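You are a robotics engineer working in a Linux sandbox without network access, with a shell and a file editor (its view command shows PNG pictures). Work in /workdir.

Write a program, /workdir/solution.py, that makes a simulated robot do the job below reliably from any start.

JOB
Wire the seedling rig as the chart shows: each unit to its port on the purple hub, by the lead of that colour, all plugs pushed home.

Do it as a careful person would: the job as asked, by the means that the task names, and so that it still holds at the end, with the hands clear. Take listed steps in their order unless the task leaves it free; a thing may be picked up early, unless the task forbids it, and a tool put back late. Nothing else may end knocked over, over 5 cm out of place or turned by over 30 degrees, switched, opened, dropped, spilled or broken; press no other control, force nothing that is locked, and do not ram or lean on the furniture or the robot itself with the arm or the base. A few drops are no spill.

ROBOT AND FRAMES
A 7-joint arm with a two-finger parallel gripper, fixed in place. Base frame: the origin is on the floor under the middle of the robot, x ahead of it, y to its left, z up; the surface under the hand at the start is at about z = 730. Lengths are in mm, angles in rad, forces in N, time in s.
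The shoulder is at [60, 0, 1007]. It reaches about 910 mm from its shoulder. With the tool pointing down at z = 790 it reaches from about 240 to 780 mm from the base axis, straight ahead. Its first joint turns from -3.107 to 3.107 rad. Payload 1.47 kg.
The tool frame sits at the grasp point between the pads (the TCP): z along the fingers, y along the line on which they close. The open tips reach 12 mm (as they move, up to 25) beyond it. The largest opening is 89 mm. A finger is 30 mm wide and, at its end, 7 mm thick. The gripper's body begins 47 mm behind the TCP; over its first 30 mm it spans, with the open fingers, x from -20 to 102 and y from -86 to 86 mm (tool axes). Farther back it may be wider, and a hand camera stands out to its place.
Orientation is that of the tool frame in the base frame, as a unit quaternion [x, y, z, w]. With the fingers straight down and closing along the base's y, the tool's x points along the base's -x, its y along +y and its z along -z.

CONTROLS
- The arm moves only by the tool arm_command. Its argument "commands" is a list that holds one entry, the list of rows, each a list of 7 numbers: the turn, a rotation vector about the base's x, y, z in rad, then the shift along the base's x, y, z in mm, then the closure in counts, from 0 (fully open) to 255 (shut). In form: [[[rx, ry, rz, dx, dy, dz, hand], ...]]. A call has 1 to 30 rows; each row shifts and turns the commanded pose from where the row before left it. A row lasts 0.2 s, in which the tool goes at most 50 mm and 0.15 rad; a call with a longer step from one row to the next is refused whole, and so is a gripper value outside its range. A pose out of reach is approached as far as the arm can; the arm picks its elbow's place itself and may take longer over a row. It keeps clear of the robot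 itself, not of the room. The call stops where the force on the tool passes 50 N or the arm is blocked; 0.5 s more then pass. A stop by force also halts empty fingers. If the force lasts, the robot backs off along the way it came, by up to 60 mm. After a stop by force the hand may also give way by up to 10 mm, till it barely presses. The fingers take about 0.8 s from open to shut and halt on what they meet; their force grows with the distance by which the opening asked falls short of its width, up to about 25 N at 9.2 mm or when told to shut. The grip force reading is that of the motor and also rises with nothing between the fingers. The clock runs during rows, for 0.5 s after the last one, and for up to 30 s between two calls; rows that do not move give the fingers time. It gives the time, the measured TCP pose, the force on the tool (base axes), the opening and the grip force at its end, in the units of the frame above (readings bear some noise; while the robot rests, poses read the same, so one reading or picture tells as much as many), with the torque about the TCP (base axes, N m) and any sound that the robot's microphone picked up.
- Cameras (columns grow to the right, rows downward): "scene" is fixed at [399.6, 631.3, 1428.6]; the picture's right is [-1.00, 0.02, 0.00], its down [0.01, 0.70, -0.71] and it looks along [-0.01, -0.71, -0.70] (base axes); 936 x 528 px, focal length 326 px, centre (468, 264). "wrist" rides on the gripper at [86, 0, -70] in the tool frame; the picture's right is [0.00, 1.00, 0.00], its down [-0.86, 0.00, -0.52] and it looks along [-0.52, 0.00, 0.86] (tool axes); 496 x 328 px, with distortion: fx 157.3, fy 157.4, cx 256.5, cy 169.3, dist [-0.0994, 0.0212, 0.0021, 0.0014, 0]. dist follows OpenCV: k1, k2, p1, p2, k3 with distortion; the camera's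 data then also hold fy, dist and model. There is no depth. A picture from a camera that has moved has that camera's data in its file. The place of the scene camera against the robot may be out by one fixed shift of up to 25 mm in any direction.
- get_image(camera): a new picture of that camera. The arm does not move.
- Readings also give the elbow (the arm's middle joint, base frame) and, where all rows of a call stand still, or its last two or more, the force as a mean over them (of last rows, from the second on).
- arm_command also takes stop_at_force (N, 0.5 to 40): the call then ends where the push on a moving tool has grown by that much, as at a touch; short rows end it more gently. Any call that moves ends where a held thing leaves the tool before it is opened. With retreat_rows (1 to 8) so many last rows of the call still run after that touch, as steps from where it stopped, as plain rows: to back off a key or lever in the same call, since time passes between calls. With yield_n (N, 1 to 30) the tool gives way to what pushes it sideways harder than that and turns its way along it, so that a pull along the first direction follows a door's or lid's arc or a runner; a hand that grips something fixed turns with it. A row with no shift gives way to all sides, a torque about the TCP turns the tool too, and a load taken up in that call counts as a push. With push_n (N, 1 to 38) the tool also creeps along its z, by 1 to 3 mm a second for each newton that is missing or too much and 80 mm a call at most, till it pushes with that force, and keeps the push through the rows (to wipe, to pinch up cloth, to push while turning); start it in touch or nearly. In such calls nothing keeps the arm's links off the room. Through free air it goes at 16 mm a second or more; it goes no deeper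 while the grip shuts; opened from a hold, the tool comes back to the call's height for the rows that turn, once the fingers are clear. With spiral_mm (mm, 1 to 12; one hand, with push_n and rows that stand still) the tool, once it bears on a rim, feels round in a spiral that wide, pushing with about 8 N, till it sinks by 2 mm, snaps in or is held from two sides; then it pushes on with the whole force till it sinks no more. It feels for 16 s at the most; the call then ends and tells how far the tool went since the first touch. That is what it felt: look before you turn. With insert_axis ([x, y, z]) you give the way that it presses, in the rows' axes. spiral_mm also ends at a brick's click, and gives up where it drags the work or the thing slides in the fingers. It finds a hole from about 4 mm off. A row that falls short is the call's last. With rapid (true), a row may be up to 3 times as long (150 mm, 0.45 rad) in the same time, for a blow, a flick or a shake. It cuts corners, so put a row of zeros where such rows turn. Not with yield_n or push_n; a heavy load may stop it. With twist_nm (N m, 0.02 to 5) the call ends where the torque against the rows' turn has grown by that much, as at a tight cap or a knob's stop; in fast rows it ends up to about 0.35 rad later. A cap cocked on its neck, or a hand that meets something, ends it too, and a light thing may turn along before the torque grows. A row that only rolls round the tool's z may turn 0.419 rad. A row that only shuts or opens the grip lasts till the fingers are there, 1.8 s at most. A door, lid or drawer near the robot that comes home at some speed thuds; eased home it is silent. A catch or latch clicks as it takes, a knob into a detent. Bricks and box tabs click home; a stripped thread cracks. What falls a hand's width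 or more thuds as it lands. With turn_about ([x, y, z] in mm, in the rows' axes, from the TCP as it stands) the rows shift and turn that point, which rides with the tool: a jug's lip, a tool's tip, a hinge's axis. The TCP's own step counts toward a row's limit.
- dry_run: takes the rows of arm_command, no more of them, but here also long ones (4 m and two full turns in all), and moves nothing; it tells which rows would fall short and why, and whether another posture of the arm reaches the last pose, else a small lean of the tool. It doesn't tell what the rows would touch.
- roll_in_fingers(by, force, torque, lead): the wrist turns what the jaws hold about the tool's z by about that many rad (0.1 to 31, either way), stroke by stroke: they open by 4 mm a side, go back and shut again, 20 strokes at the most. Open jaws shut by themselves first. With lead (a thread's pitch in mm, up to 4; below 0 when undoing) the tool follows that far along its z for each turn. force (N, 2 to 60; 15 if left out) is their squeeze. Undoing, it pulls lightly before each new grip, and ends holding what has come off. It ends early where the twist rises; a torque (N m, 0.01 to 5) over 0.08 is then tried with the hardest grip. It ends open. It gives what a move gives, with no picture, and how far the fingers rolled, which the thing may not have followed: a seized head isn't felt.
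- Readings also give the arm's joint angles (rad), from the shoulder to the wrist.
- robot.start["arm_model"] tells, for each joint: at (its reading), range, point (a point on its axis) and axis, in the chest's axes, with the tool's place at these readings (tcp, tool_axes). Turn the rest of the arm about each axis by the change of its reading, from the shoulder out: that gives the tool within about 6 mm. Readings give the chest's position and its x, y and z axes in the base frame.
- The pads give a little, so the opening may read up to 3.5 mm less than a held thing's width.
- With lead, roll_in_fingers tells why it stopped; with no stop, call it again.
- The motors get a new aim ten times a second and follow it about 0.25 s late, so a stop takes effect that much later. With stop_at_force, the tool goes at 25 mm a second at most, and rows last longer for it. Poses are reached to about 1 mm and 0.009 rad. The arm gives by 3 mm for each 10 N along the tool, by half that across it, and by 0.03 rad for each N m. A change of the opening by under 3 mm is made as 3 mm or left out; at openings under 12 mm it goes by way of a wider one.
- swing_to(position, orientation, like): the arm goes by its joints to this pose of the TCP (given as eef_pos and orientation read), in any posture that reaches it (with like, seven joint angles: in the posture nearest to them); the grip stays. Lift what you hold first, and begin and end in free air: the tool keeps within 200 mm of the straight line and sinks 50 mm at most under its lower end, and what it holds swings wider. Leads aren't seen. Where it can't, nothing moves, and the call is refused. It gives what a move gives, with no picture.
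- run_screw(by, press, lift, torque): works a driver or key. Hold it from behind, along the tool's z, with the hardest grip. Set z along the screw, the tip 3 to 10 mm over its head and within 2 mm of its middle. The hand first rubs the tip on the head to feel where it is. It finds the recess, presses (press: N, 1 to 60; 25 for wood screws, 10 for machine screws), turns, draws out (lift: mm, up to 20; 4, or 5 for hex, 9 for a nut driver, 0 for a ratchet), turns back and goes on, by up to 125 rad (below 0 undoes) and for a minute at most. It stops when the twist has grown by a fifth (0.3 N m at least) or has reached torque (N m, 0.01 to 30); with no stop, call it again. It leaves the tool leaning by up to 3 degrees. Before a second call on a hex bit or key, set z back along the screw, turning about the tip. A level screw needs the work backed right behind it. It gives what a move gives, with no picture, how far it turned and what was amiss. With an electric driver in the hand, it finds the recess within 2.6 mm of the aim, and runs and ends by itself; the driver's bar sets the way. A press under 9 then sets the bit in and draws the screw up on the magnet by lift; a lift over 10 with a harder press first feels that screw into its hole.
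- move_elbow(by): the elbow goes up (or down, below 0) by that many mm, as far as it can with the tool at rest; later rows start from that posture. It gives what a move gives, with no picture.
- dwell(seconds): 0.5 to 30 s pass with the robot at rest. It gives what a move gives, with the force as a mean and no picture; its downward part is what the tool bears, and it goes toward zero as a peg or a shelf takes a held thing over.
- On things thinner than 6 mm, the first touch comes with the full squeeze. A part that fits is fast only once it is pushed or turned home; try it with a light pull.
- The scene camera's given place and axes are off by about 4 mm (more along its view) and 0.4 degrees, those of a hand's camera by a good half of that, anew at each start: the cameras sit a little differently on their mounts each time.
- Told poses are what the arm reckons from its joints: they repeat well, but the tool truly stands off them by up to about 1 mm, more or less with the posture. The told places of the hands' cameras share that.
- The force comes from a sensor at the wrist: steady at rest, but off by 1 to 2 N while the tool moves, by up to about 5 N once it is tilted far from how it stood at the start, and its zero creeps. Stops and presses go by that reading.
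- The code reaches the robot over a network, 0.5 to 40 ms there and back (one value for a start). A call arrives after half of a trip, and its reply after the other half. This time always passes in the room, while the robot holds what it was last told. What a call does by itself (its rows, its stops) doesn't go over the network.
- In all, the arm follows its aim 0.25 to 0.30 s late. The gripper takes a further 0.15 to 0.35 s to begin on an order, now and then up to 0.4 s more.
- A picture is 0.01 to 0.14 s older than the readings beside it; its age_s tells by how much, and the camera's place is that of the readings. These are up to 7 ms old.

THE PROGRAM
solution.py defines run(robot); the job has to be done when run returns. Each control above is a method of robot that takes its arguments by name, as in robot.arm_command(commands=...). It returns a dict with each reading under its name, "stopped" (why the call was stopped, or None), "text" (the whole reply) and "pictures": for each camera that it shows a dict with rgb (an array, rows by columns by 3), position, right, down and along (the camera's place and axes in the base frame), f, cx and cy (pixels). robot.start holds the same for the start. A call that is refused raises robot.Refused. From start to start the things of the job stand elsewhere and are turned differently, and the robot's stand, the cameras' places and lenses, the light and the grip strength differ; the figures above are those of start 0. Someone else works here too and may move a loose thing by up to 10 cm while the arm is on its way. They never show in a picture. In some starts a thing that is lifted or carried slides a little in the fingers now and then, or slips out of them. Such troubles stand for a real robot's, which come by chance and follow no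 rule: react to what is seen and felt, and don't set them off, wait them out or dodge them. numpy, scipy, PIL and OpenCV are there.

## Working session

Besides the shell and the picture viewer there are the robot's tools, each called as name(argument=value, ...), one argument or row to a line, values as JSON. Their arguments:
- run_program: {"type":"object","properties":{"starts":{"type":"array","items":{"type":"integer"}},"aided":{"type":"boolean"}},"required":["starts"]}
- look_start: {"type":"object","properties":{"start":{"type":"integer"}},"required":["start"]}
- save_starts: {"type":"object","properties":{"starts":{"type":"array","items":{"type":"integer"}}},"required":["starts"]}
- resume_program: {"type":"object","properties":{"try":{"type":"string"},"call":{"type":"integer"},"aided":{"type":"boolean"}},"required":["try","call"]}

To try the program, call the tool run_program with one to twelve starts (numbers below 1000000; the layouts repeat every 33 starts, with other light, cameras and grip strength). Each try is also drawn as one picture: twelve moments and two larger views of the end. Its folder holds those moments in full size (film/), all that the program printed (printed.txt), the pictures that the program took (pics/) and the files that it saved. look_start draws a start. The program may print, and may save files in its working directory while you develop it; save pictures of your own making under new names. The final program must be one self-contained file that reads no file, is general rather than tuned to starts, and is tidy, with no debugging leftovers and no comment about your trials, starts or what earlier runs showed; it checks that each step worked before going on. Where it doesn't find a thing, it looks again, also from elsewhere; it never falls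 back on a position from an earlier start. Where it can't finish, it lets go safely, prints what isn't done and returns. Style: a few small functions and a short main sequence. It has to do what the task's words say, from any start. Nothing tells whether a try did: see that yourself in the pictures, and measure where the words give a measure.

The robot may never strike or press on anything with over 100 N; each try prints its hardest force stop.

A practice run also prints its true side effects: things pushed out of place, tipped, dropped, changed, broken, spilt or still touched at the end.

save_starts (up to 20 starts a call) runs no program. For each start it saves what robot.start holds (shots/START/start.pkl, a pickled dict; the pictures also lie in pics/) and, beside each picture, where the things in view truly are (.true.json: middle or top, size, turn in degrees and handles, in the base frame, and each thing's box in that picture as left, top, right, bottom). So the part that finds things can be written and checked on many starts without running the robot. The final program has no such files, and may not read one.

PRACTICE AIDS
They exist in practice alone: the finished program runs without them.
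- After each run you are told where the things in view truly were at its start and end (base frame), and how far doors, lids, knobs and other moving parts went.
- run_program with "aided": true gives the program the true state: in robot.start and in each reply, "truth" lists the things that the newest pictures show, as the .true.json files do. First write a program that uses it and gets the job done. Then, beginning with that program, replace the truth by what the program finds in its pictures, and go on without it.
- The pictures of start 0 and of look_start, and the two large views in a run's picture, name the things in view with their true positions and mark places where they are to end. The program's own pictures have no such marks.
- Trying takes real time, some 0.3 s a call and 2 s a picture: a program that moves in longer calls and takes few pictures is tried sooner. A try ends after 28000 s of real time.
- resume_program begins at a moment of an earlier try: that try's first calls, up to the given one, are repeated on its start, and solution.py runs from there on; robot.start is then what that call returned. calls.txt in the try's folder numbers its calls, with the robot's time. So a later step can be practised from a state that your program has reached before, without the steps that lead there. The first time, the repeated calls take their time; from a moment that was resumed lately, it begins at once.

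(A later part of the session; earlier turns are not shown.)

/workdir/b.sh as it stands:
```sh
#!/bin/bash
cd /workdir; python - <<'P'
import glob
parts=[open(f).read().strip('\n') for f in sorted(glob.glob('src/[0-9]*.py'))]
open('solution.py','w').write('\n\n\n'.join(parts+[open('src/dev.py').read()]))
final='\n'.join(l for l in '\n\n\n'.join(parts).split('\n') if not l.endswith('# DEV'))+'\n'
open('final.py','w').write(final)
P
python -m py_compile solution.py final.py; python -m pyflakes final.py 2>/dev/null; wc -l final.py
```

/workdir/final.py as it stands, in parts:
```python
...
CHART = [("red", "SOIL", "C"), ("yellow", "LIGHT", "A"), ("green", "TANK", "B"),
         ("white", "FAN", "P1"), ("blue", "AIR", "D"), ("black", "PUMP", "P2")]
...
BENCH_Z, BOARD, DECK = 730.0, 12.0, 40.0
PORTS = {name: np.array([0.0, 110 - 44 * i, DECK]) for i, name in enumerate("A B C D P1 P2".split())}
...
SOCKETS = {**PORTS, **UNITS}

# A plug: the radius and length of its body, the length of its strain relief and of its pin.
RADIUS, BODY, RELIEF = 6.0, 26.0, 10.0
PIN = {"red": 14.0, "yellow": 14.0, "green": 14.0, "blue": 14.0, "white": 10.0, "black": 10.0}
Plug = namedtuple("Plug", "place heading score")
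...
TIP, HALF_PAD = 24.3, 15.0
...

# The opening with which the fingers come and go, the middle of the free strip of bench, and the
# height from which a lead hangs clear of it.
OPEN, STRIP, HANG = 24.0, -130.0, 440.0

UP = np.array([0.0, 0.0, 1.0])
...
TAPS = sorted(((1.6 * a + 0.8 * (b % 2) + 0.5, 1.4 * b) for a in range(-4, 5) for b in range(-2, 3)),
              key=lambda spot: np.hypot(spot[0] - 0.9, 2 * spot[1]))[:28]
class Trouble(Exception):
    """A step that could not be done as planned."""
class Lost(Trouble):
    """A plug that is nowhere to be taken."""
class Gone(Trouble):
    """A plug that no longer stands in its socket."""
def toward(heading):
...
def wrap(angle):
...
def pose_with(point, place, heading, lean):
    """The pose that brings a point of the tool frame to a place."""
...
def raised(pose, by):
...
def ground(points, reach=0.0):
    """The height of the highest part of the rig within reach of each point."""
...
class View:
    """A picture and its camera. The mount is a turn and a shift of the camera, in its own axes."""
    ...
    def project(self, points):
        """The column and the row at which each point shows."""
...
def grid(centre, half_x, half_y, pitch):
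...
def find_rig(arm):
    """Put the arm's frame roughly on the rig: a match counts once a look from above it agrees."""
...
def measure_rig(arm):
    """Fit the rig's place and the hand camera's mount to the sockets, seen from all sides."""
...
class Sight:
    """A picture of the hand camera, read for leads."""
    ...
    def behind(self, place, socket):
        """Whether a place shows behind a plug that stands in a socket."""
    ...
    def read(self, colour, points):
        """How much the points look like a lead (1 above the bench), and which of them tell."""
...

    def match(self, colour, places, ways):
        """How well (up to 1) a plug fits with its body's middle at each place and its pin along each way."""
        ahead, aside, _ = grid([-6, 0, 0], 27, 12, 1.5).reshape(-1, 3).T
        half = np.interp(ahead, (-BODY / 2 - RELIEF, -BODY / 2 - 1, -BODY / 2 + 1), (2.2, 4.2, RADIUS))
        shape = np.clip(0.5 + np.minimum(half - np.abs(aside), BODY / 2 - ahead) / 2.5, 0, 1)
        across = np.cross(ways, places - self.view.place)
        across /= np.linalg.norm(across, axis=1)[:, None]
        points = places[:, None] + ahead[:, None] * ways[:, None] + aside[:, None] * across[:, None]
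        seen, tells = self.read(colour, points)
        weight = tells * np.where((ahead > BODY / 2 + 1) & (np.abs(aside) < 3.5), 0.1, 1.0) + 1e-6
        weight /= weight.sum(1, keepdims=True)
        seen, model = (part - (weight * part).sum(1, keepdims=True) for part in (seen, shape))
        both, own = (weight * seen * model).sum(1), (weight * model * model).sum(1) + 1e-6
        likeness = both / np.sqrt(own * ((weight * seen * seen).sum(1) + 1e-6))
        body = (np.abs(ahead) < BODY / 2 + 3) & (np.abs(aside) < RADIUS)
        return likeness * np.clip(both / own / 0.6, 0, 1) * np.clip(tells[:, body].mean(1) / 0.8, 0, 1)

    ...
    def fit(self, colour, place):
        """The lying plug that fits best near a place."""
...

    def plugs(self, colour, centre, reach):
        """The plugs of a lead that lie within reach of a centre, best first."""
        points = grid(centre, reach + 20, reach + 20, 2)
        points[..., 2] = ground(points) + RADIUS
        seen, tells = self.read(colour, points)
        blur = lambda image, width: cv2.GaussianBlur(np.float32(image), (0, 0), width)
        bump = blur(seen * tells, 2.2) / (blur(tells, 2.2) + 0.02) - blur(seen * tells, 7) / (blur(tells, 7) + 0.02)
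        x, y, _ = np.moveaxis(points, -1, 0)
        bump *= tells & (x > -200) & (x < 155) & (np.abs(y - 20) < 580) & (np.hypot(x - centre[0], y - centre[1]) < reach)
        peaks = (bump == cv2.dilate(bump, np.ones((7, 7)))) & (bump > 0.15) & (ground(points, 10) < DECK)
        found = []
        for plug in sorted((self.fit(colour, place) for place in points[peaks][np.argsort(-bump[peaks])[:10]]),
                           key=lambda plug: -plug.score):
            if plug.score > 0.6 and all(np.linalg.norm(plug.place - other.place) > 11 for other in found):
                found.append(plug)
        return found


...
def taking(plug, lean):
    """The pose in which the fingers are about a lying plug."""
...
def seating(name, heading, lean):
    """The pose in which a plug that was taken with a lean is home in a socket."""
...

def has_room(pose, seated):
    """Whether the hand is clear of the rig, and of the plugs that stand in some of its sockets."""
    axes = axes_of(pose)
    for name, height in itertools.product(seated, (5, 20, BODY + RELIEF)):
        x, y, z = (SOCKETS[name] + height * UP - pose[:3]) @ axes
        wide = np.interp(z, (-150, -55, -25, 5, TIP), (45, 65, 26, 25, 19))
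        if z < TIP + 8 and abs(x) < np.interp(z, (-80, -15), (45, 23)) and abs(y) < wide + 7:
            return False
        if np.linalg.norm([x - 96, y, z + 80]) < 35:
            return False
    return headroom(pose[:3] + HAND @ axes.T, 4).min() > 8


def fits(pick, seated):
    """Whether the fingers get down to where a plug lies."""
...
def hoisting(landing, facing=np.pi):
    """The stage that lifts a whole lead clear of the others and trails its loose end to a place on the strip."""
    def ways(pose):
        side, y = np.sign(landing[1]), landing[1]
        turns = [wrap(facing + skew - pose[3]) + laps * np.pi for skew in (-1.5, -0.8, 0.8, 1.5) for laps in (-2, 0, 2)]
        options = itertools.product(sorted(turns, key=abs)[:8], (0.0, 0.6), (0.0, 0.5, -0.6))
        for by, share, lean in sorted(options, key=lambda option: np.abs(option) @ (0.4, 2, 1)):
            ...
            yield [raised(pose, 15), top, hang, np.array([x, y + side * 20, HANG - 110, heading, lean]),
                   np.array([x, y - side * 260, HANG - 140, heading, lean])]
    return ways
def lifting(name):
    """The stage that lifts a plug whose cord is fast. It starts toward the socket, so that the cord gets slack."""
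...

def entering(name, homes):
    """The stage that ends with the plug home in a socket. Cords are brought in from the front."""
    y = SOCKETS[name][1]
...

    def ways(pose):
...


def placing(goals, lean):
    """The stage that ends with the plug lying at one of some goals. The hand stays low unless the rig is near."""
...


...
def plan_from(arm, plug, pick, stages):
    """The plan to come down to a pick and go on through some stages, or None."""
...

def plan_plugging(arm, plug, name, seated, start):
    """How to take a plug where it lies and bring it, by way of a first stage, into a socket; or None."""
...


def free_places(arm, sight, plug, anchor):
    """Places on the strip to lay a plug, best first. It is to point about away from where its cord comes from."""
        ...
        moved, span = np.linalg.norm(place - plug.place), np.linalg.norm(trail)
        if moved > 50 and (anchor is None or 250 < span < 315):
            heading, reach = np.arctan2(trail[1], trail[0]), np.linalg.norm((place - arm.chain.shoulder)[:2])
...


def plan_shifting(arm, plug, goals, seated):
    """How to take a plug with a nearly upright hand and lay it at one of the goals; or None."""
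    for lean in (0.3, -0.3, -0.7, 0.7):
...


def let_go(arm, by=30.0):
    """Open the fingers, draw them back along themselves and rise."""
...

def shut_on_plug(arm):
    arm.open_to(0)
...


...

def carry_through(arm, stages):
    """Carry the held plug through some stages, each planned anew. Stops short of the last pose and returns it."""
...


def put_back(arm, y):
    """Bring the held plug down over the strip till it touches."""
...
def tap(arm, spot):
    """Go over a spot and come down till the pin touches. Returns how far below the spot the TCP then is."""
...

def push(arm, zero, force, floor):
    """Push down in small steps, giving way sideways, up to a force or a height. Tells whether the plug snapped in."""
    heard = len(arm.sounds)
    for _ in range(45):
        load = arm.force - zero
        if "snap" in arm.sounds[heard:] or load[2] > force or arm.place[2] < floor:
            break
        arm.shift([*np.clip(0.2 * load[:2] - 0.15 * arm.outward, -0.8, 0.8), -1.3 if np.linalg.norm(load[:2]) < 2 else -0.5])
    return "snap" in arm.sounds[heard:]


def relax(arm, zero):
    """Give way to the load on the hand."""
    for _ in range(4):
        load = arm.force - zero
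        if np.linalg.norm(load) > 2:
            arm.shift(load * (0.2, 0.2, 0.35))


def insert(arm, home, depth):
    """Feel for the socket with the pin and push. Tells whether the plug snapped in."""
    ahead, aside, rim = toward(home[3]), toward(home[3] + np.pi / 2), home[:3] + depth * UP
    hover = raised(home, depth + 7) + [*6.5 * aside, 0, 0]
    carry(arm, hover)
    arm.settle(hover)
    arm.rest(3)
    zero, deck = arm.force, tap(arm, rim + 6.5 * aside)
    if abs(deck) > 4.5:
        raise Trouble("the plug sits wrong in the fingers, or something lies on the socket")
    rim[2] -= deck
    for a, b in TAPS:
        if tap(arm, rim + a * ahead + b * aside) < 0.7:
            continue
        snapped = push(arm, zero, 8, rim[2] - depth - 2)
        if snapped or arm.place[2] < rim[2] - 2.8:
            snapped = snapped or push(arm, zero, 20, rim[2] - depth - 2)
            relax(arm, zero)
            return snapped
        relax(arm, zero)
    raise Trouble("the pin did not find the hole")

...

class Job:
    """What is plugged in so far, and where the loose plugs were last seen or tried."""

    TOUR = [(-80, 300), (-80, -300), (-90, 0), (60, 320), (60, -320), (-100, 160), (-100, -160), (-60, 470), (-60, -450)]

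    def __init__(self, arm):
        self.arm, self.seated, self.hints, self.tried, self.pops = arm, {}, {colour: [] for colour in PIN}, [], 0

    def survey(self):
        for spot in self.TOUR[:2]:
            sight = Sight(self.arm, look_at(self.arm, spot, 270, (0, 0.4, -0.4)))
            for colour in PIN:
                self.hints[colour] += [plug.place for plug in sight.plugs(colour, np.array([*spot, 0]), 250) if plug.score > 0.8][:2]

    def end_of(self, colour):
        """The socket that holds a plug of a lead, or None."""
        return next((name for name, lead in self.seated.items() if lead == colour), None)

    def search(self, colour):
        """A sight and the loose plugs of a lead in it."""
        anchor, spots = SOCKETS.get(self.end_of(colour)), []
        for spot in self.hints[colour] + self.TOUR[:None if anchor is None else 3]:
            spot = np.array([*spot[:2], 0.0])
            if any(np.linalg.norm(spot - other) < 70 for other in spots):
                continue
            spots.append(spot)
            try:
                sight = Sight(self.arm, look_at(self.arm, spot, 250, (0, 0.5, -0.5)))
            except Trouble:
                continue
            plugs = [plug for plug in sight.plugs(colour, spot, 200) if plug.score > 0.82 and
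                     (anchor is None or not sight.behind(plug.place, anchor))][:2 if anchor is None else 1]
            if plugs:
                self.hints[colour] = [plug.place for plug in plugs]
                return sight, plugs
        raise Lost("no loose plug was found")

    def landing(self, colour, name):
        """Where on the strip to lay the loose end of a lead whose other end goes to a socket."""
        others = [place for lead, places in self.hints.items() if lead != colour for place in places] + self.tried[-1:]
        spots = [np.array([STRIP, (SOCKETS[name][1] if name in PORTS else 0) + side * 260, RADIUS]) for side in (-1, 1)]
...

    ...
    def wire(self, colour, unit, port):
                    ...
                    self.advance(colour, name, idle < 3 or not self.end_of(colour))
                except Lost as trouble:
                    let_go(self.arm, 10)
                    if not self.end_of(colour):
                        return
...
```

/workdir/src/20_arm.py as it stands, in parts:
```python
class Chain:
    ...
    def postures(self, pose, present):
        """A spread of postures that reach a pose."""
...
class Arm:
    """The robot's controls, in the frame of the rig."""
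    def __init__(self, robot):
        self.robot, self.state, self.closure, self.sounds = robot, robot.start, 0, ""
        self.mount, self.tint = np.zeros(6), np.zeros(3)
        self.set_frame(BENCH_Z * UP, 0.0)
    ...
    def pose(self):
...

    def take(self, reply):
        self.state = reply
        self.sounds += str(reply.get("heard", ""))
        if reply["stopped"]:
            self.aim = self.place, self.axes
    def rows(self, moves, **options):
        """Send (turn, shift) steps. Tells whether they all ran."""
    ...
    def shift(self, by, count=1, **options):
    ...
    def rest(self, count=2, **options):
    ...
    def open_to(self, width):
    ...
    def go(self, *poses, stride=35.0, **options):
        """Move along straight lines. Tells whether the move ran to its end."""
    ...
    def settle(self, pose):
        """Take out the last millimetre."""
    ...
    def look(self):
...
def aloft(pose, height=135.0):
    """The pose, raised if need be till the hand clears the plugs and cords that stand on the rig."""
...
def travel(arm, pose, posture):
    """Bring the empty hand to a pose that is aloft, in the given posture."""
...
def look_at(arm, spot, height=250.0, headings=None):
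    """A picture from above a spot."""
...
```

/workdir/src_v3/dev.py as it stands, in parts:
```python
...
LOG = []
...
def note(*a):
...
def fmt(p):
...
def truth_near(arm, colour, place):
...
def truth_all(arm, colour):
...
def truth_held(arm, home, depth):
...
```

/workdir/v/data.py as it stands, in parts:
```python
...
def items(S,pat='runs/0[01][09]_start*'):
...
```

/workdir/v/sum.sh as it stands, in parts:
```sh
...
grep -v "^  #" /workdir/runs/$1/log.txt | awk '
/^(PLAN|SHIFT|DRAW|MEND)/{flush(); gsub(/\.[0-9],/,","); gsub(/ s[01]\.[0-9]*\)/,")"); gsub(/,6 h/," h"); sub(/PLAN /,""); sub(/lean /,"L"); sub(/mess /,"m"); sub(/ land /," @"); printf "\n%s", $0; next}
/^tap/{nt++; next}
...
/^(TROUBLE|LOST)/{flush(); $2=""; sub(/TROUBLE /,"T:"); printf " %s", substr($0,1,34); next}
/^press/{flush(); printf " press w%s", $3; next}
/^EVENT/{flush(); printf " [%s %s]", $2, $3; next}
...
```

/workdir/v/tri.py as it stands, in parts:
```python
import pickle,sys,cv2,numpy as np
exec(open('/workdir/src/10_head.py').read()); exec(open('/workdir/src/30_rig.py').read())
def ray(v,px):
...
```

```bash
cd /workdir && python - <<'E'
import re
def sub(p,a,b,n=1):
    s=open(p).read(); assert s.count(a)>=1,(p,a); open(p,'w').write(s.replace(a,b))
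def between(p,a,b,new):
    s=open(p).read(); i=s.index(a); j=s.index(b,i) if b else len(s); open(p,'w').write(s[:i]+new+s[j:])

p='src/20_arm.py'
sub(p,'''        self.robot, self.state, self.closure, self.sounds = robot, robot.start, 0, ""
''','''        self.robot, self.state, self.closure, self.snapped, self.pops = robot, robot.start, 0, False, 0
''')
sub(p,'''    def take(self, reply):
        self.state = reply
        self.sounds += str(reply.get("heard", ""))
''','''    def listen(self, reply):
        """A plug snaps as it goes home, and pops as it comes out."""
        self.snapped |= "snap" in str(reply.get("heard"))
        self.pops += str(reply.get("heard")).count("pop")

    def take(self, reply):
        self.state = reply
        self.listen(reply)
''')
sub(p,'''        self.sounds += str(reply.get("heard", ""))
        return View''','''        self.listen(reply)
        return View''')

p='src/10_head.py'
sub(p,'''# The opening with which the fingers come and go, the middle of the free strip of bench, and the
# height from which a lead hangs clear of it.
OPEN, STRIP, HANG = 24.0, -130.0, 440.0
''','''# The openings with which the fingers come and go, and with which they slip in beside a plug.
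OPEN, NARROW = 24.0, 17.0

# The middle of the free strip of bench, and the height from which a lead hangs clear of it.
STRIP, HANG = -130.0, 440.0

# A plug that still bears more than this force after its snap has a cord under its shoulder.
STIFF = 15.5
''')
sub(p,'''RADIUS, BODY, RELIEF = 6.0, 26.0, 10.0
''','''RADIUS, BODY, RELIEF, CORD = 6.0, 26.0, 10.0, 1.75
''')
sub(p,"the length of its strain relief and of its pin.","the length of its strain relief, the radius of its\n# cord and the length of its pin.")

p='src/50_plan.py'
sub(p,'''def has_room(pose, seated):''','''def gripping(name, heading, lean):
    """The pose in which the fingers are well about a plug that stands in a socket, and clear of the deck."""
    corner = SOCKETS[name] - HALF_PAD * toward(heading) + (7 - 2 * HALF_PAD * np.sin(lean)) * UP
    return pose_with(np.array([-HALF_PAD, 0, TIP]), corner, heading, lean)


def has_room(pose, seated):''')
sub(p,"np.array([x, y - side * 260, HANG - 140, heading, lean])]","np.array([x, y - side * 240, HANG - 210, heading, lean])]")
between(p,'def entering(name, homes):','def placing(','''def lane(name):
    """The y in front of the rig from which a cord is brought to a socket."""
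    y = SOCKETS[name][1]
    return y if name in PORTS else np.clip(1.7 * y, -230, 230) * (abs(y) > 50)


def entering(name, homes):
    """The stage that ends with the plug home in a socket. The cord is laid to the side that it leaves the hand by."""
    def ways(pose):
        for home in sorted(homes, key=lambda home: abs(wrap(home[3] - pose[3])) > 2):
            aside = np.array([0, -25 * np.sign(np.sin(home[3])), 0, 0, 0])
            for front, lean in ((-90, 0.0), (-90, home[4]), (-10, 0.0)):
                yield [aloft(np.array([front, lane(name), 0, home[3], lean])) + aside, aloft(home) + aside,
                       raised(home, 55) + aside / 2, home]
    return ways


''')
between(p,'def plan_plugging(','def free_places(','''def plan_plugging(arm, plug, name, seated, landing):
    """How to take a plug where it lies and bring it into a socket, or None. The first plug of a lead
    comes with a landing for the other. The hand is skewed so that the cord need not pass the pin."""
    start, y = (lifting(name), lane(name)) if landing is None else (hoisting(landing), landing[1])
    skews = np.copysign(1, y - SOCKETS[name][1]) * np.array([0.55, 0.3, 0.85, 1.2, -0.3, -0.55, -0.85, -1.2])
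    for lean in LEANS if name in PORTS else LEANS[:3]:
        pick = taking(plug, lean)
        if fits(pick, seated):
            homes = [seating(name, np.pi + skew, lean) for skew in skews]
            homes = [home for home in homes if has_room(home, seated) and len(arm.chain.postures(home, arm.posture))]
            plan = homes and plan_from(arm, plug, pick, [start, entering(name, homes)])
            if plan:
                return plan
    return None


''')
sub(p,'''def free_places(arm, sight, plug, anchor):''','''def free_places(arm, sight, plug, anchor, least=50):''')
sub(p,"if moved > 50 and","if moved > least and")
sub(p,'''"""How to take a plug with a nearly upright hand''','''"""How to take a plug or a cord with a nearly upright hand''')

p='src/40_see.py'
sub(p,'''    def match(self, colour, places, ways):
        """How well (up to 1) a plug fits with its body's middle at each place and its pin along each way."""''','''    def match(self, colour, places, ways, bare=False):
        """How well (up to 1) a plug, or a bare cord, fits with its middle at each place and pointing along each way."""''')
sub(p,'''        shape = np.clip(0.5 + np.minimum(half - np.abs(aside), BODY / 2 - ahead) / 2.5, 0, 1)
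''','''        inside = CORD - np.abs(aside) if bare else np.minimum(half - np.abs(aside), BODY / 2 - ahead)
        shape = np.clip(0.5 + inside / 2.5, 0, 1)
''')
between(p,'    def plugs(self, colour, centre, reach):',None,'''    def peaks(self, colour, centre, reach, width):
        """Where within reach of a centre something of a lead's colour and about a width lies, plainest first."""
        points = grid(centre, reach + 20, reach + 20, 2)
        points[..., 2] = ground(points) + width / 2
        seen, tells = self.read(colour, points)
        blur = lambda image, by: cv2.GaussianBlur(np.float32(image), (0, 0), by * width / 12)
        bump = blur(seen * tells, 2.2) / (blur(tells, 2.2) + 0.02) - blur(seen * tells, 7) / (blur(tells, 7) + 0.02)
        x, y, _ = np.moveaxis(points, -1, 0)
        bump *= tells & (x > -200) & (x < 155) & (np.abs(y - 20) < 580) & (np.hypot(x - centre[0], y - centre[1]) < reach)
        peaks = (bump == cv2.dilate(bump, np.ones((7, 7)))) & (bump > 0.15) & (ground(points, 10) < DECK)
        return points[peaks][np.argsort(-bump[peaks])]

    def plugs(self, colour, centre, reach):
        """The plugs of a lead that lie within reach of a centre, best first."""
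        found, peaks = [], self.peaks(colour, centre, reach, 2 * RADIUS)[:10]
        for plug in sorted((self.fit(colour, place) for place in peaks), key=lambda plug: -plug.score):
            if plug.score > 0.82 and all(np.linalg.norm(plug.place - other.place) > 11 for other in found):
                found.append(plug)
        return found

    def cords(self, colour, centre, reach):
        """Stretches of a lead's cord that lie by themselves, each as a plug that would lie on it, best first."""
        found, headings = [], np.arange(24) * np.pi / 12
        for place in self.peaks(colour, centre, reach, 2 * CORD)[:60]:
            scores = self.match(colour, np.tile(place, (24, 1)), np.array([toward(h) for h in headings]), True)
            if scores.max() > 0.7:
                found += [Plug(place + (RADIUS - CORD) * UP, wrap(headings[scores.argmax()] + by), scores.max())
                          for by in (0, np.pi)]
        return sorted(found, key=lambda cord: -cord.score)
''')

p='src/60_work.py'
between(p,'def shut_on_plug(arm):','def carry_through(','''def come_down(arm, pick):
    """Lower the nearly shut fingers till they touch. Returns how far above the pick that is."""
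    arm.open_to(NARROW)
    arm.go(raised(pick, 15))
    arm.settle(raised(pick, 15))
    arm.rows([(np.zeros(3), -by * UP) for by in [3] * 3 + [1] * 10], stop_at_force=3)
    note("touch", np.round(arm.place - pick[:3], 2).tolist())  # DEV
    return arm.place[2] - pick[2]


def holds_plug(arm):
    return arm.closure == 255 and abs(arm.width - 2 * RADIUS) < 1.5


def take(arm, colour, plan):
    """Take a lying plug as planned: a last look from close by, then feel for the bench and shut the fingers."""
    travel(arm, aloft(plan.pick), plan.posture)
    arm.go(raised(plan.pick, 50))
    plug = Sight(arm, arm.look()).fit(colour, plan.plug.place)
    note("close", fmt(plug), truth_near(arm, colour, plug.place))  # DEV
    if plug.score < 0.6 or abs(wrap(plug.heading - plan.plug.heading)) > 0.3:
        raise Trouble("the plug doesn't lie where it did")
    pick = taking(plug, plan.pick[4])
    high = come_down(arm, pick)
    if high > (1.2 if pick[4] in LEANS else 6):
        raise Trouble("something lies under the fingers")
    arm.shift([*(pick[:3] - arm.place)[:2], 1.5 if high < 1.2 else 0.0])
    arm.open_to(0)
    if not holds_plug(arm):
        raise Trouble("the fingers did not shut on the plug alone")


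def take_cord(arm, plan):
    travel(arm, aloft(plan.pick), plan.posture)
    come_down(arm, plan.pick)
    arm.open_to(0)
    note("cord", arm.width)  # DEV
    if not 0.5 < arm.width < 3 * CORD:
        raise Trouble("the fingers did not shut on the cord alone")


def carry(arm, *poses):
    """Move with a plug or, guarding against a snag, with a cord in the fingers."""
    width, guard = arm.width, {} if holds_plug(arm) else {"stop_at_force": 9}
    if not arm.go(*poses, stride=25, **guard) or arm.width < width / 2:
        raise Trouble("the lead was lost or caught on the way")


''')
between(p,'def push(arm, zero, force, floor):','class Job:','''def push(arm, zero, force, floor):
    """Push down in small steps, giving way sideways, up to a force, a height or the snap. Returns the last force."""
    for _ in range(45):
        load = arm.force - zero
        note("push", np.round(arm.pose, 2).tolist(), np.round(load, 1).tolist(), "left", round(arm.place[2] - floor, 1))  # DEV
        if arm.snapped or load[2] > force or arm.place[2] < floor:
            break
        arm.shift([*np.clip(0.2 * load[:2] - 0.15 * arm.outward, -0.8, 0.8), -1.3 if np.linalg.norm(load[:2]) < 2 else -0.5])
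    return load[2]


def relax(arm, zero):
    """Give way to the load on the hand."""
    for _ in range(4):
        load = arm.force - zero
        if np.linalg.norm(load) > 2:
            arm.shift(load * (0.2, 0.2, 0.35))


def sweep(arm, rim, reach):
    """Draw the pin out from a socket's hole and round it, just above the deck, to push cords away."""
    ring = [rim + reach * toward(arm.pose[3] + angle) for angle in np.linspace(0, 2 * np.pi, 13)]
    way = np.array([arm.place, arm.place + 5 * UP, rim + 5 * UP, rim, *ring])
    way[1:, 2] += 0.6
    arm.rows([(np.zeros(3), step) for step in np.diff(way, axis=0)], stop_at_force=5)
    note("sweep", reach, np.round(arm.place - rim, 1).tolist(), bool(arm.state["stopped"]))  # DEV


def insert(arm, home, depth, reach):
    """Feel for the socket with the pin, sweeping round it first if there is a reach, and push. Returns the last force."""
    ahead, aside, rim = toward(home[3]), toward(home[3] + np.pi / 2), home[:3] + depth * UP
    hover = raised(home, depth + 7) + [*6.5 * aside, 0, 0]
    carry(arm, hover)
    arm.settle(hover)
    arm.rest(3)
    arm.look(); note("hover", len(LOG) - 1, np.round(home[3:], 2).tolist(), truth_held(arm, home, depth))  # DEV
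    zero, deck, arm.snapped = arm.force, tap(arm, rim + 6.5 * aside), False
    note("deck", round(deck, 1))  # DEV
    if abs(deck) > 4.5:
        raise Trouble("the plug sits wrong in the fingers, or something lies on the socket")
    rim[2] -= deck
    if reach:
        sweep(arm, rim, reach)
    for a, b in TAPS:
        if tap(arm, rim + a * ahead + b * aside) > 0.7:
            push(arm, zero, 8, rim[2] - depth - 2)
            if arm.place[2] < rim[2] - 2.8:
                force = push(arm, zero, 20, rim[2] - depth - 2)
                relax(arm, zero)
                return force
            relax(arm, zero)
    raise Trouble("the pin did not find the hole")


def regrip(arm, name):
    """Take a new hold of a plug whose pin is in a socket, once a nudge has shown that it is."""
    aside, before = toward(arm.pose[3] + np.pi / 2), arm.force
    arm.shift(3 * aside)
    held = (before - arm.force) @ aside > 2
    note("nudge", round((before - arm.force) @ aside, 1))  # DEV
    arm.shift(-3 * aside)
    if not held:
        raise Trouble("the pin is not in the hole")
    arm.open_to(NARROW)
    off = gripping(name, *arm.pose[3:])[:3] - arm.place
    arm.shift(off - (off @ aside) * aside, 3)
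    arm.open_to(0)
    note("regrip", arm.width)  # DEV
    if arm.width < RADIUS:
        raise Trouble("the plug did not stay in the socket")


def draw_out(arm):
    """Pull the held plug out of its socket. Its pop is no mishap."""
    pops = arm.pops
    arm.shift(20 * UP, 5)
    arm.pops = pops


def plug_in(arm, name, home, depth):
    """Push the held plug home from above its socket, and let go. Tells whether it snapped in.
    One that goes in stiffly is drawn out again, and the cord that was under it is swept aside."""
    for reach in (0, 10, 13, 16):
        force = insert(arm, home, depth, reach)
        if arm.snapped and force < STIFF:
            break
        regrip(arm, name)
        if not arm.snapped:
            zero = arm.force
            force = push(arm, zero, 20, arm.place[2] - 6.5)
            relax(arm, zero)
        if arm.snapped and force < STIFF or reach == 16:
            break
        home = raised(arm.pose, -2.5)
        draw_out(arm)
    let_go(arm)
    return arm.snapped


def hover_over(arm, name, stages):
    """Bring the upright hand over a plug that stands in a socket, so that it can go on through the stages for a pose."""
    for heading in (0.0, 0.5, -0.5, 1.2, -1.2):
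        home = gripping(name, heading, 0.0)
        plan = plan_from(arm, None, home, stages(home))
        if plan:
            travel(arm, aloft(home), plan.posture)
            arm.go(raised(home, 45))
            arm.settle(raised(home, 45))
            return plan
    raise Trouble("the hand can't get at the socket")


def press_home(arm, name):
    """Press on a plug that stands in a socket, with the fingertips behind its body. Tells whether it snapped in."""
    hover_over(arm, name, lambda home: [])
    for out in (8, 13):
        over = pose_with(TIP * UP, SOCKETS[name] + (BODY + out) * UP, arm.pose[3], 0.0)
        arm.go(over, stop_at_force=12)
        arm.settle(over)
        arm.rest(3)
        zero, arm.snapped = arm.force, False
        arm.open_to(0)
        note("press", name, arm.width, np.round(arm.force - zero, 1).tolist())  # DEV
        if arm.width < 2:
            raise Gone("no plug stands in the socket")
        if arm.width < 2 * RADIUS - 1.5:
            break
        arm.open_to(OPEN)
    push(arm, zero, 30, SOCKETS[name][2] + BODY + TIP - 4)
    relax(arm, zero)
    return arm.snapped


''')
between(p,'class Job:',None,'''class Job:
    """Which lead stands in which socket, which of those were not heard to snap in, and where loose
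    plugs were last seen or tried."""

    TOUR = [(-80, 300), (-80, -300), (-90, 0), (60, 320), (60, -320), (-100, 160), (-100, -160), (-60, 470), (-60, -450)]

    def __init__(self, arm):
        self.arm, self.seated, self.unsure = arm, {}, set()
        self.hints, self.tried = {colour: [] for colour in PIN}, []

    def survey(self):
        for spot in self.TOUR[:2]:
            sight = Sight(self.arm, look_at(self.arm, spot, 270, (0, 0.4, -0.4)))
            for colour in PIN:
                self.hints[colour] += [plug.place for plug in sight.plugs(colour, np.array([*spot, 0]), 250)[:2]]

    def end_of(self, colour):
        """The socket that holds a plug of a lead, or None."""
        return next((name for name, lead in self.seated.items() if lead == colour), None)

    def forget(self, name):
        self.seated.pop(name, None)
        self.unsure.discard(name)

    def tries(self, plug, within=8):
        return sum(np.linalg.norm(plug.place - place) < within for place in self.tried)

    def sights(self, spots):
        """A sight of each spot that the camera gets to and hasn't just been at."""
        seen = []
        for spot in (np.array([*spot[:2], 0.0]) for spot in spots):
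            if all(np.linalg.norm(spot - other) > 70 for other in seen):
                seen.append(spot)
                try:
                    yield spot, Sight(self.arm, look_at(self.arm, spot, 250, (0, 0.5, -0.5)))
                except Trouble:
                    continue

    def search(self, colour):
        """A sight and the loose plugs of a lead in it."""
        anchor = SOCKETS.get(self.end_of(colour))
        for spot, sight in self.sights(self.hints[colour] + self.TOUR[:None if anchor is None else 3]):
            plugs = [plug for plug in sight.plugs(colour, spot, 200)
                     if anchor is None or not sight.behind(plug.place, anchor)][:2 if anchor is None else 1]
            note("search", colour, len(LOG) - 1, np.round(spot[:2]).tolist(), [fmt(plug) for plug in plugs], truth_all(self.arm, colour))  # DEV
            if plugs:
                self.hints[colour] = [plug.place for plug in plugs]
                return sight, plugs
        raise Lost("no loose plug was found")

    def landing(self, colour, name):
        """Where on the strip to lay the loose end of a lead whose other end goes to a socket."""
        others = [place for lead, places in self.hints.items() if lead != colour for place in places] + self.tried[-1:]
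        spots = [np.array([STRIP, (SOCKETS[name][1] if name in PORTS else 0) + side * 260, RADIUS]) for side in (-1, 1)]
        return min(spots, key=lambda spot: abs(spot[1]) / 150 + sum(np.linalg.norm(spot - place) < 75 for place in others))

    def connect(self, colour, name, stages, back):
        """Carry the held plug into a socket. If that fails, it is put back on the strip at a given y."""
        arm = self.arm
        try:
            home = carry_through(arm, stages)
            self.seated[name] = colour
            self.unsure.add(name)
            if plug_in(arm, name, home, PIN[colour]):
                self.unsure.remove(name)
        except Trouble:
            if arm.closure == 255 and arm.width > RADIUS:
                self.forget(name)
                self.hints[colour] = [np.array([STRIP, back, RADIUS])]
                put_back(arm, back)
            raise
        if list(self.seated.values()).count(colour) == 2:
            self.hints[colour] = []

    def lay_down(self, colour, plan):
        """Carry what is held to the end of a plan, and leave it there."""
        down = carry_through(self.arm, plan.stages)
        note("to", np.round(down, 1).tolist())  # DEV
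        self.arm.go(down, stride=2, stop_at_force=3)
        self.hints[colour] = [down[:3]]
        let_go(self.arm, 10)

    def advance(self, colour, name, may_shift):
        """Plug in a loose plug of a lead, or else shift it to a better place."""
        arm, (sight, plugs), anchor = self.arm, self.search(colour), SOCKETS.get(self.end_of(colour))
        mess = lambda plug: sight.mess(plug.place, plug.heading, range(-22, 10, 3), (-17, -13, -9, 9, 13, 17))
        plugs.sort(key=lambda plug: self.tries(plug) + mess(plug))
        landing = self.landing(colour, name) if anchor is None else None
        for plug in plugs:
            plan = self.tries(plug) == 0 and plan_plugging(arm, plug, name, self.seated, landing)
            if plan:
                note("PLAN", colour, name, fmt(plug), "lean", round(np.degrees(plan.pick[4])), "mess", round(mess(plug), 2), "land", 0 if landing is None else landing[1])  # DEV
                self.tried.append(plug.place)
                take(arm, colour, plan)
                self.hints[colour] = [landing if anchor is None else plug.place]
                return self.connect(colour, name, plan.stages, SOCKETS[name][1] if anchor is None else plug.place[1])
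        for plug in (plug for plug in plugs if may_shift and self.tries(plug) < 2):
            goals = free_places(arm, sight, plug, anchor)
            good = (goal for goal in goals[:12] if plan_plugging(arm, goal, name, self.seated, landing))
            plan = plan_shifting(arm, plug, list(itertools.islice(good, 3)) + goals, self.seated)
            if plan:
                note("SHIFT", colour, name, fmt(plug), "lean", round(np.degrees(plan.pick[4])), "mess", round(mess(plug), 2))  # DEV
                self.tried.append(plug.place)
                take(arm, colour, plan)
                return self.lay_down(colour, plan)
        raise Lost("no plug can be taken")

    def drag(self, colour):
        """Take a loose lead by its cord and draw it along the strip, so that its plugs come to lie apart."""
        arm = self.arm
        for spot, sight in self.sights(self.hints[colour] + self.TOUR):
            for cord in sight.cords(colour, spot, 200)[:16]:
                if self.tries(cord, 40) or sight.mess(cord.place, cord.heading, range(-15, 16, 3), (-16, -9, 9, 16)) > 0.15:
                    continue
                plan = plan_shifting(arm, cord, free_places(arm, sight, cord, None, 300), self.seated)
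                if plan:
                    note("DRAG", colour, len(LOG) - 1, fmt(cord))  # DEV
                    self.tried.append(cord.place)
                    take_cord(arm, plan)
                    return self.lay_down(colour, plan)
        raise Lost("no part of the lead can be taken")

    def replug(self, name):
        """Draw a plug out and plug it in again. If the other end is loose, that is laid on the strip in between."""
        arm, colour = self.arm, self.seated[name]
        landing, loose = self.landing(colour, name), list(self.seated.values()).count(colour) == 1
        note("DRAW OUT", colour, name, landing[1], loose)  # DEV
        hoist = [hoisting(landing, 0.0)] if loose else []
        plan = hover_over(arm, name, lambda home: [*hoist, entering(name, [home])])
        arm.go(plan.pick, stride=8, stop_at_force=8)
        higher = arm.place[2] - plan.pick[2]
        note("higher", round(higher, 1))  # DEV
        if higher > 13:
            raise Trouble("something is in the way of the hand")
        arm.open_to(0)
        if arm.width < 2:
            self.forget(name)
        if not holds_plug(arm):
            raise Trouble("the fingers did not shut on the plug alone")
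        self.unsure.add(name)
        self.hints[colour] = [landing] if loose else []
        draw_out(arm)
        self.connect(colour, name, [*hoist, entering(name, [raised(plan.pick, higher)])], SOCKETS[name][1])

    def mend(self):
        """Press on the plugs that may not be home, and after a pop on the others, till the one that came out is found."""
        arm = self.arm
        for name in reversed(list(self.seated)):
            if name in self.unsure or arm.pops:
                note("MEND", name)  # DEV
                try:
                    found = press_home(arm, name)
                except Gone:
                    found = self.seated.pop(name)
                except Trouble:
                    found = False
                let_go(arm)
                if found:
                    arm.pops -= name not in self.unsure
                    self.unsure.discard(name)
        arm.pops = 0

    def step(self, colour, name, idle):
        """Do one thing toward having a lead's plug home in a socket."""
        if name in self.seated:
            return self.replug(name)
        try:
            self.advance(colour, name, idle % 4 < 3)
        except Lost as trouble:
            note("LOST", colour, trouble)  # DEV
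            self.replug(self.end_of(colour)) if self.end_of(colour) else self.drag(colour)

    def wire(self, colour, unit, port):
        """Try for a while to plug in both ends of a lead."""
        idle, self.tried, again = 0, [], [name for name in (port, unit) if name in self.unsure]
        for _ in range(10):
            to_do, done = [name for name in (port, unit) if name not in self.seated], len(self.seated)
            if not to_do and not again:
                return
            try:
                self.step(colour, to_do[0] if to_do else again.pop(), idle)
            except Lost:
                return
            except Trouble as trouble:
                note("TROUBLE", colour, trouble)  # DEV
                let_go(self.arm, 10)
            idle = 0 if len(self.seated) > done else idle + 1
            self.mend()


def run(robot):
    arm = Arm(robot)
    job = Job(arm)
    arm.open_to(OPEN)
    try:
        find_rig(arm)
        measure_rig(arm)
        job.survey()
        for colour, unit, port in 3 * CHART:
            if all(name in job.seated and name not in job.unsure for name in (port, unit)): continue  # DEV
            job.wire(colour, unit, port)
            look_at(arm, (20, 0), 280, (0, .3, -.3)); note("OVERVIEW", colour, len(LOG) - 1)  # DEV
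        look_at(arm, (0, 0), 400)
    except Trouble as trouble:
        print("Stopped:", trouble)
    missing = [name for name in SOCKETS if name not in job.seated or name in job.unsure]
    print("Not home: " + ", ".join(missing) if missing else "All twelve plugs are home.")
''')
sub('src/60_work.py','''        except Lost as trouble:
            note("LOST", colour, trouble)  # DEV
''','''        except Lost:
            note("LOST", colour)  # DEV
''')
E
./b.sh
cat > v/t14.py <<'E'
import pickle,sys,numpy as np,cv2
sys.path.insert(0,'/workdir')
import final as S
ims=[]
for run,i,col,c in [('013_start15',54,'black',(-52,309)),('013_start24',45,'blue',(-90,0)),('013_start24',10,'white',(-80,-300)),('013_start1',9,'black',(-80,300))]:
    d=pickle.load(open(f'/workdir/runs/{run}/data.pkl','rb')); e=d['log'][i]
    class A: pass
    a=A(); a.tint=d['tint']; st=e['state']; a.place=(np.array(st['eef_pos'])-d['origin'])@d['frame']; a.axes=d['frame'].T@S.Rotation.from_quat(st['orientation']).as_matrix(); a.width=st['grip_width']
    s=S.Sight(a,S.View(e['pic'],d['origin'],d['frame'],d['mount']))
    cs=s.cords(col,np.array([*a.place[:2]+(30,0),0.]),200)[::2]
    im=np.ascontiguousarray(e['pic']['rgb'][...,::-1]).astype(np.uint8)
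    for k,x in enumerate(cs):
        m=s.mess(x.place,x.heading,range(-15,16,3),(-16,-9,9,16))
        u,v=s.view.project(x.place-[0,0,4]); cv2.circle(im,(int(u),int(v)),3,(255,0,255) if m<0.15 else (0,0,255),1)
    print(run,[(round(x.score,2),round(s.mess(x.place,x.heading,range(-15,16,3),(-16,-9,9,16)),2)) for x in cs]); ims.append(im)
cv2.imwrite('v/a.png',np.vstack([np.hstack(ims[:2]),np.hstack(ims[2:])]))
E
python v/t14.py | sed 's/np.float[0-9]*//g'
```

```text
1206 final.py
013_start15 [((0.91), (0.0)), ((0.91), (0.0)), ((0.73), (0.02)), ((0.71), (0.13)), ((0.7), (0.09))]
013_start24 []
013_start24 []
013_start1 [((0.88), (0.01))]Traceback (most recent call last):
  File "/workdir/v/t14.py", line 16, in <module>
    cv2.imwrite('v/a.png',np.vstack([np.hstack(ims[:2]),np.hstack(ims[2:])]))
                                                        ~~~~~~~~~^^^^^^^^^
    return _nx.concatenate(arrs, 1, dtype=dtype, casting=casting)
           ~~~~~~~~~~~~~~~^^^^^^^^^^^^^^^^^^^^^^^^^^^^^^^^^^^^^^^
ValueError: all the input array dimensions except for the concatenation axis must match exactly, but along dimension 0, the array at index 0 has size 528 and the array at index 1 has size 328
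```

View /workdir/v/a.png

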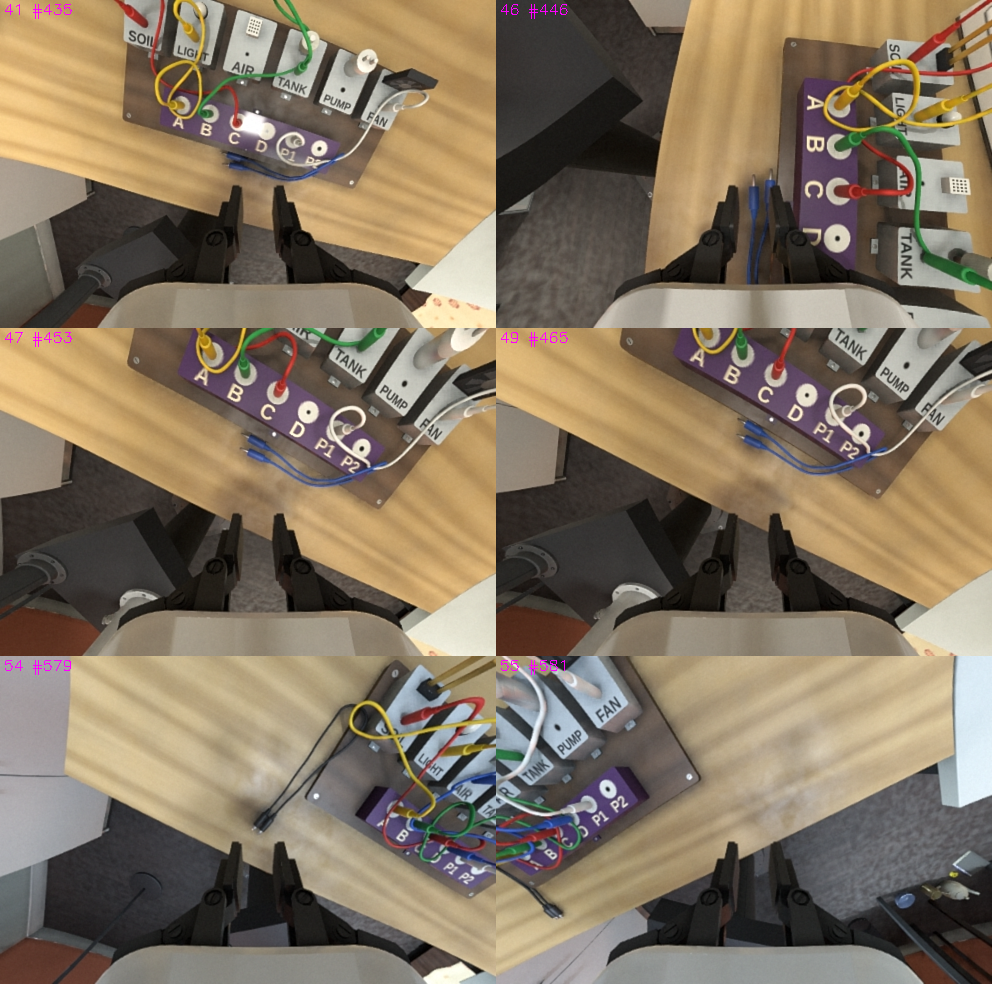

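```bash
cd /workdir && sed -i "s/('013_start24',10,'white',(-80,-300)),('013_start1',9,'black',(-80,300))/('013_start24',7,'white',(-80,-300)),('013_start1',6,'black',(-80,300))/" v/t14.py && sed -i 's/if scores.max() > 0.7:/if scores.max() > 0.55:/' src/40_see.py && ./b.sh && python v/t14.py | sed 's/np.float[0-9]*//g'
```

```text
1206 final.py
013_start15 [((0.91), (0.0)), ((0.91), (0.0)), ((0.73), (0.02)), ((0.71), (0.13)), ((0.7), (0.09)), ((0.7), (0.19)), ((0.69), (0.15)), ((0.68), (0.18)), ((0.65), (0.21)), ((0.61), (0.02)), ((0.59), (0.1)), ((0.58), (0.0)), ((0.57), (0.0))]
013_start24 [((0.62), (0.26)), ((0.6), (0.22)), ((0.59), (0.47)), ((0.57), (0.41)), ((0.56), (0.26)), ((0.55), (0.48))]
013_start24 [((0.92), (0.15)), ((0.9), (0.08)), ((0.9), (0.13)), ((0.86), (0.0)), ((0.85), (0.12)), ((0.84), (0.0)), ((0.83), (0.25)), ((0.83), (0.12)), ((0.83), (0.19)), ((0.82), (0.11)), ((0.81), (0.0)), ((0.81), (0.24)), ((0.79), (0.0)), ((0.78), (0.01)), ((0.77), (0.21)), ((0.75), (0.25)), ((0.74), (0.15)), ((0.74), (0.01)), ((0.73), (0.0)), ((0.72), (0.0)), ((0.57), (0.0))]
013_start1 [((0.91), (0.0)), ((0.84), (0.0)), ((0.83), (0.0)), ((0.82), (0.0)), ((0.82), (0.0)), ((0.79), (0.0)), ((0.79), (0.0)), ((0.79), (0.0)), ((0.75), (0.0)), ((0.7), (0.0)), ((0.69), (0.0)), ((0.68), (0.0)), ((0.65), (0.0)), ((0.65), (0.2)), ((0.63), (0.32)), ((0.62), (0.14)), ((0.61), (0.0)), ((0.6), (0.0)), ((0.6), (0.13)), ((0.58), (0.0)), ((0.57), (0.4))]
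```

View /workdir/v/a.png

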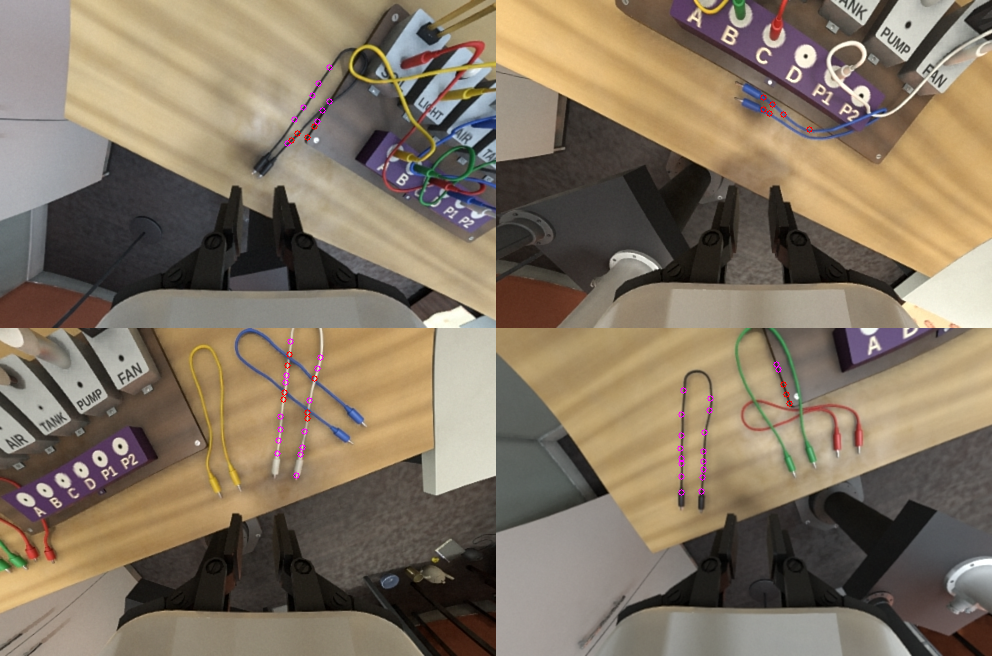

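```bash
cd /workdir && python - <<'E'
def sub(p,a,b):
    s=open(p).read(); assert a in s,(p,a); open(p,'w').write(s.replace(a,b))
p='src/60_work.py'
sub(p,'''            for cord in sight.cords(colour, spot, 200)[:16]:
                if self.tries(cord, 40) or sight.mess(cord.place, cord.heading, range(-15, 16, 3), (-16, -9, 9, 16)) > 0.15:
                    continue
                plan = plan_shifting(arm, cord, free_places(arm, sight, cord, None, 300), self.seated)
''','''            for cord in sight.cords(colour, spot, 200)[:16]:
                goals = free_places(arm, sight, cord, None, 300)
                plan = not self.tries(cord, 40) and plan_shifting(arm, cord, goals, self.seated)
''')
sub(p,"0.5 < arm.width < 3 * CORD","0.5 < arm.width < 5 * CORD")
p='src/40_see.py'
sub(p,'''            if scores.max() > 0.55:
                found += [Plug(place + (RADIUS - CORD) * UP, wrap(headings[scores.argmax()] + by), scores.max())
                          for by in (0, np.pi)]
''','''            place, heading = place + (RADIUS - CORD) * UP, headings[scores.argmax()]
            score = scores.max() - self.mess(place, heading, range(-15, 16, 3), (-16, -9, 9, 16))
            if scores.max() > 0.55 and score > 0.3:
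                found += [Plug(place, wrap(heading + by), score) for by in (0, np.pi)]
''')
sub('src/dev.py','> 2700','> 3600')
sub('v/sum.sh','/^(PLAN|SHIFT|DRAW|MEND)/','/^(PLAN|SHIFT|DRAW|MEND|DRAG)/')
sub('v/sum.sh','/^press/','/^(sweep|nudge|regrip|cord|higher)/{flush(); printf " %s %s", $1, $2; if($NF=="True") printf "!"; next}\n/^Traceback/{printf " EXC"}\n/^press/')
E
./b.sh
```

```text
1206 final.py
```

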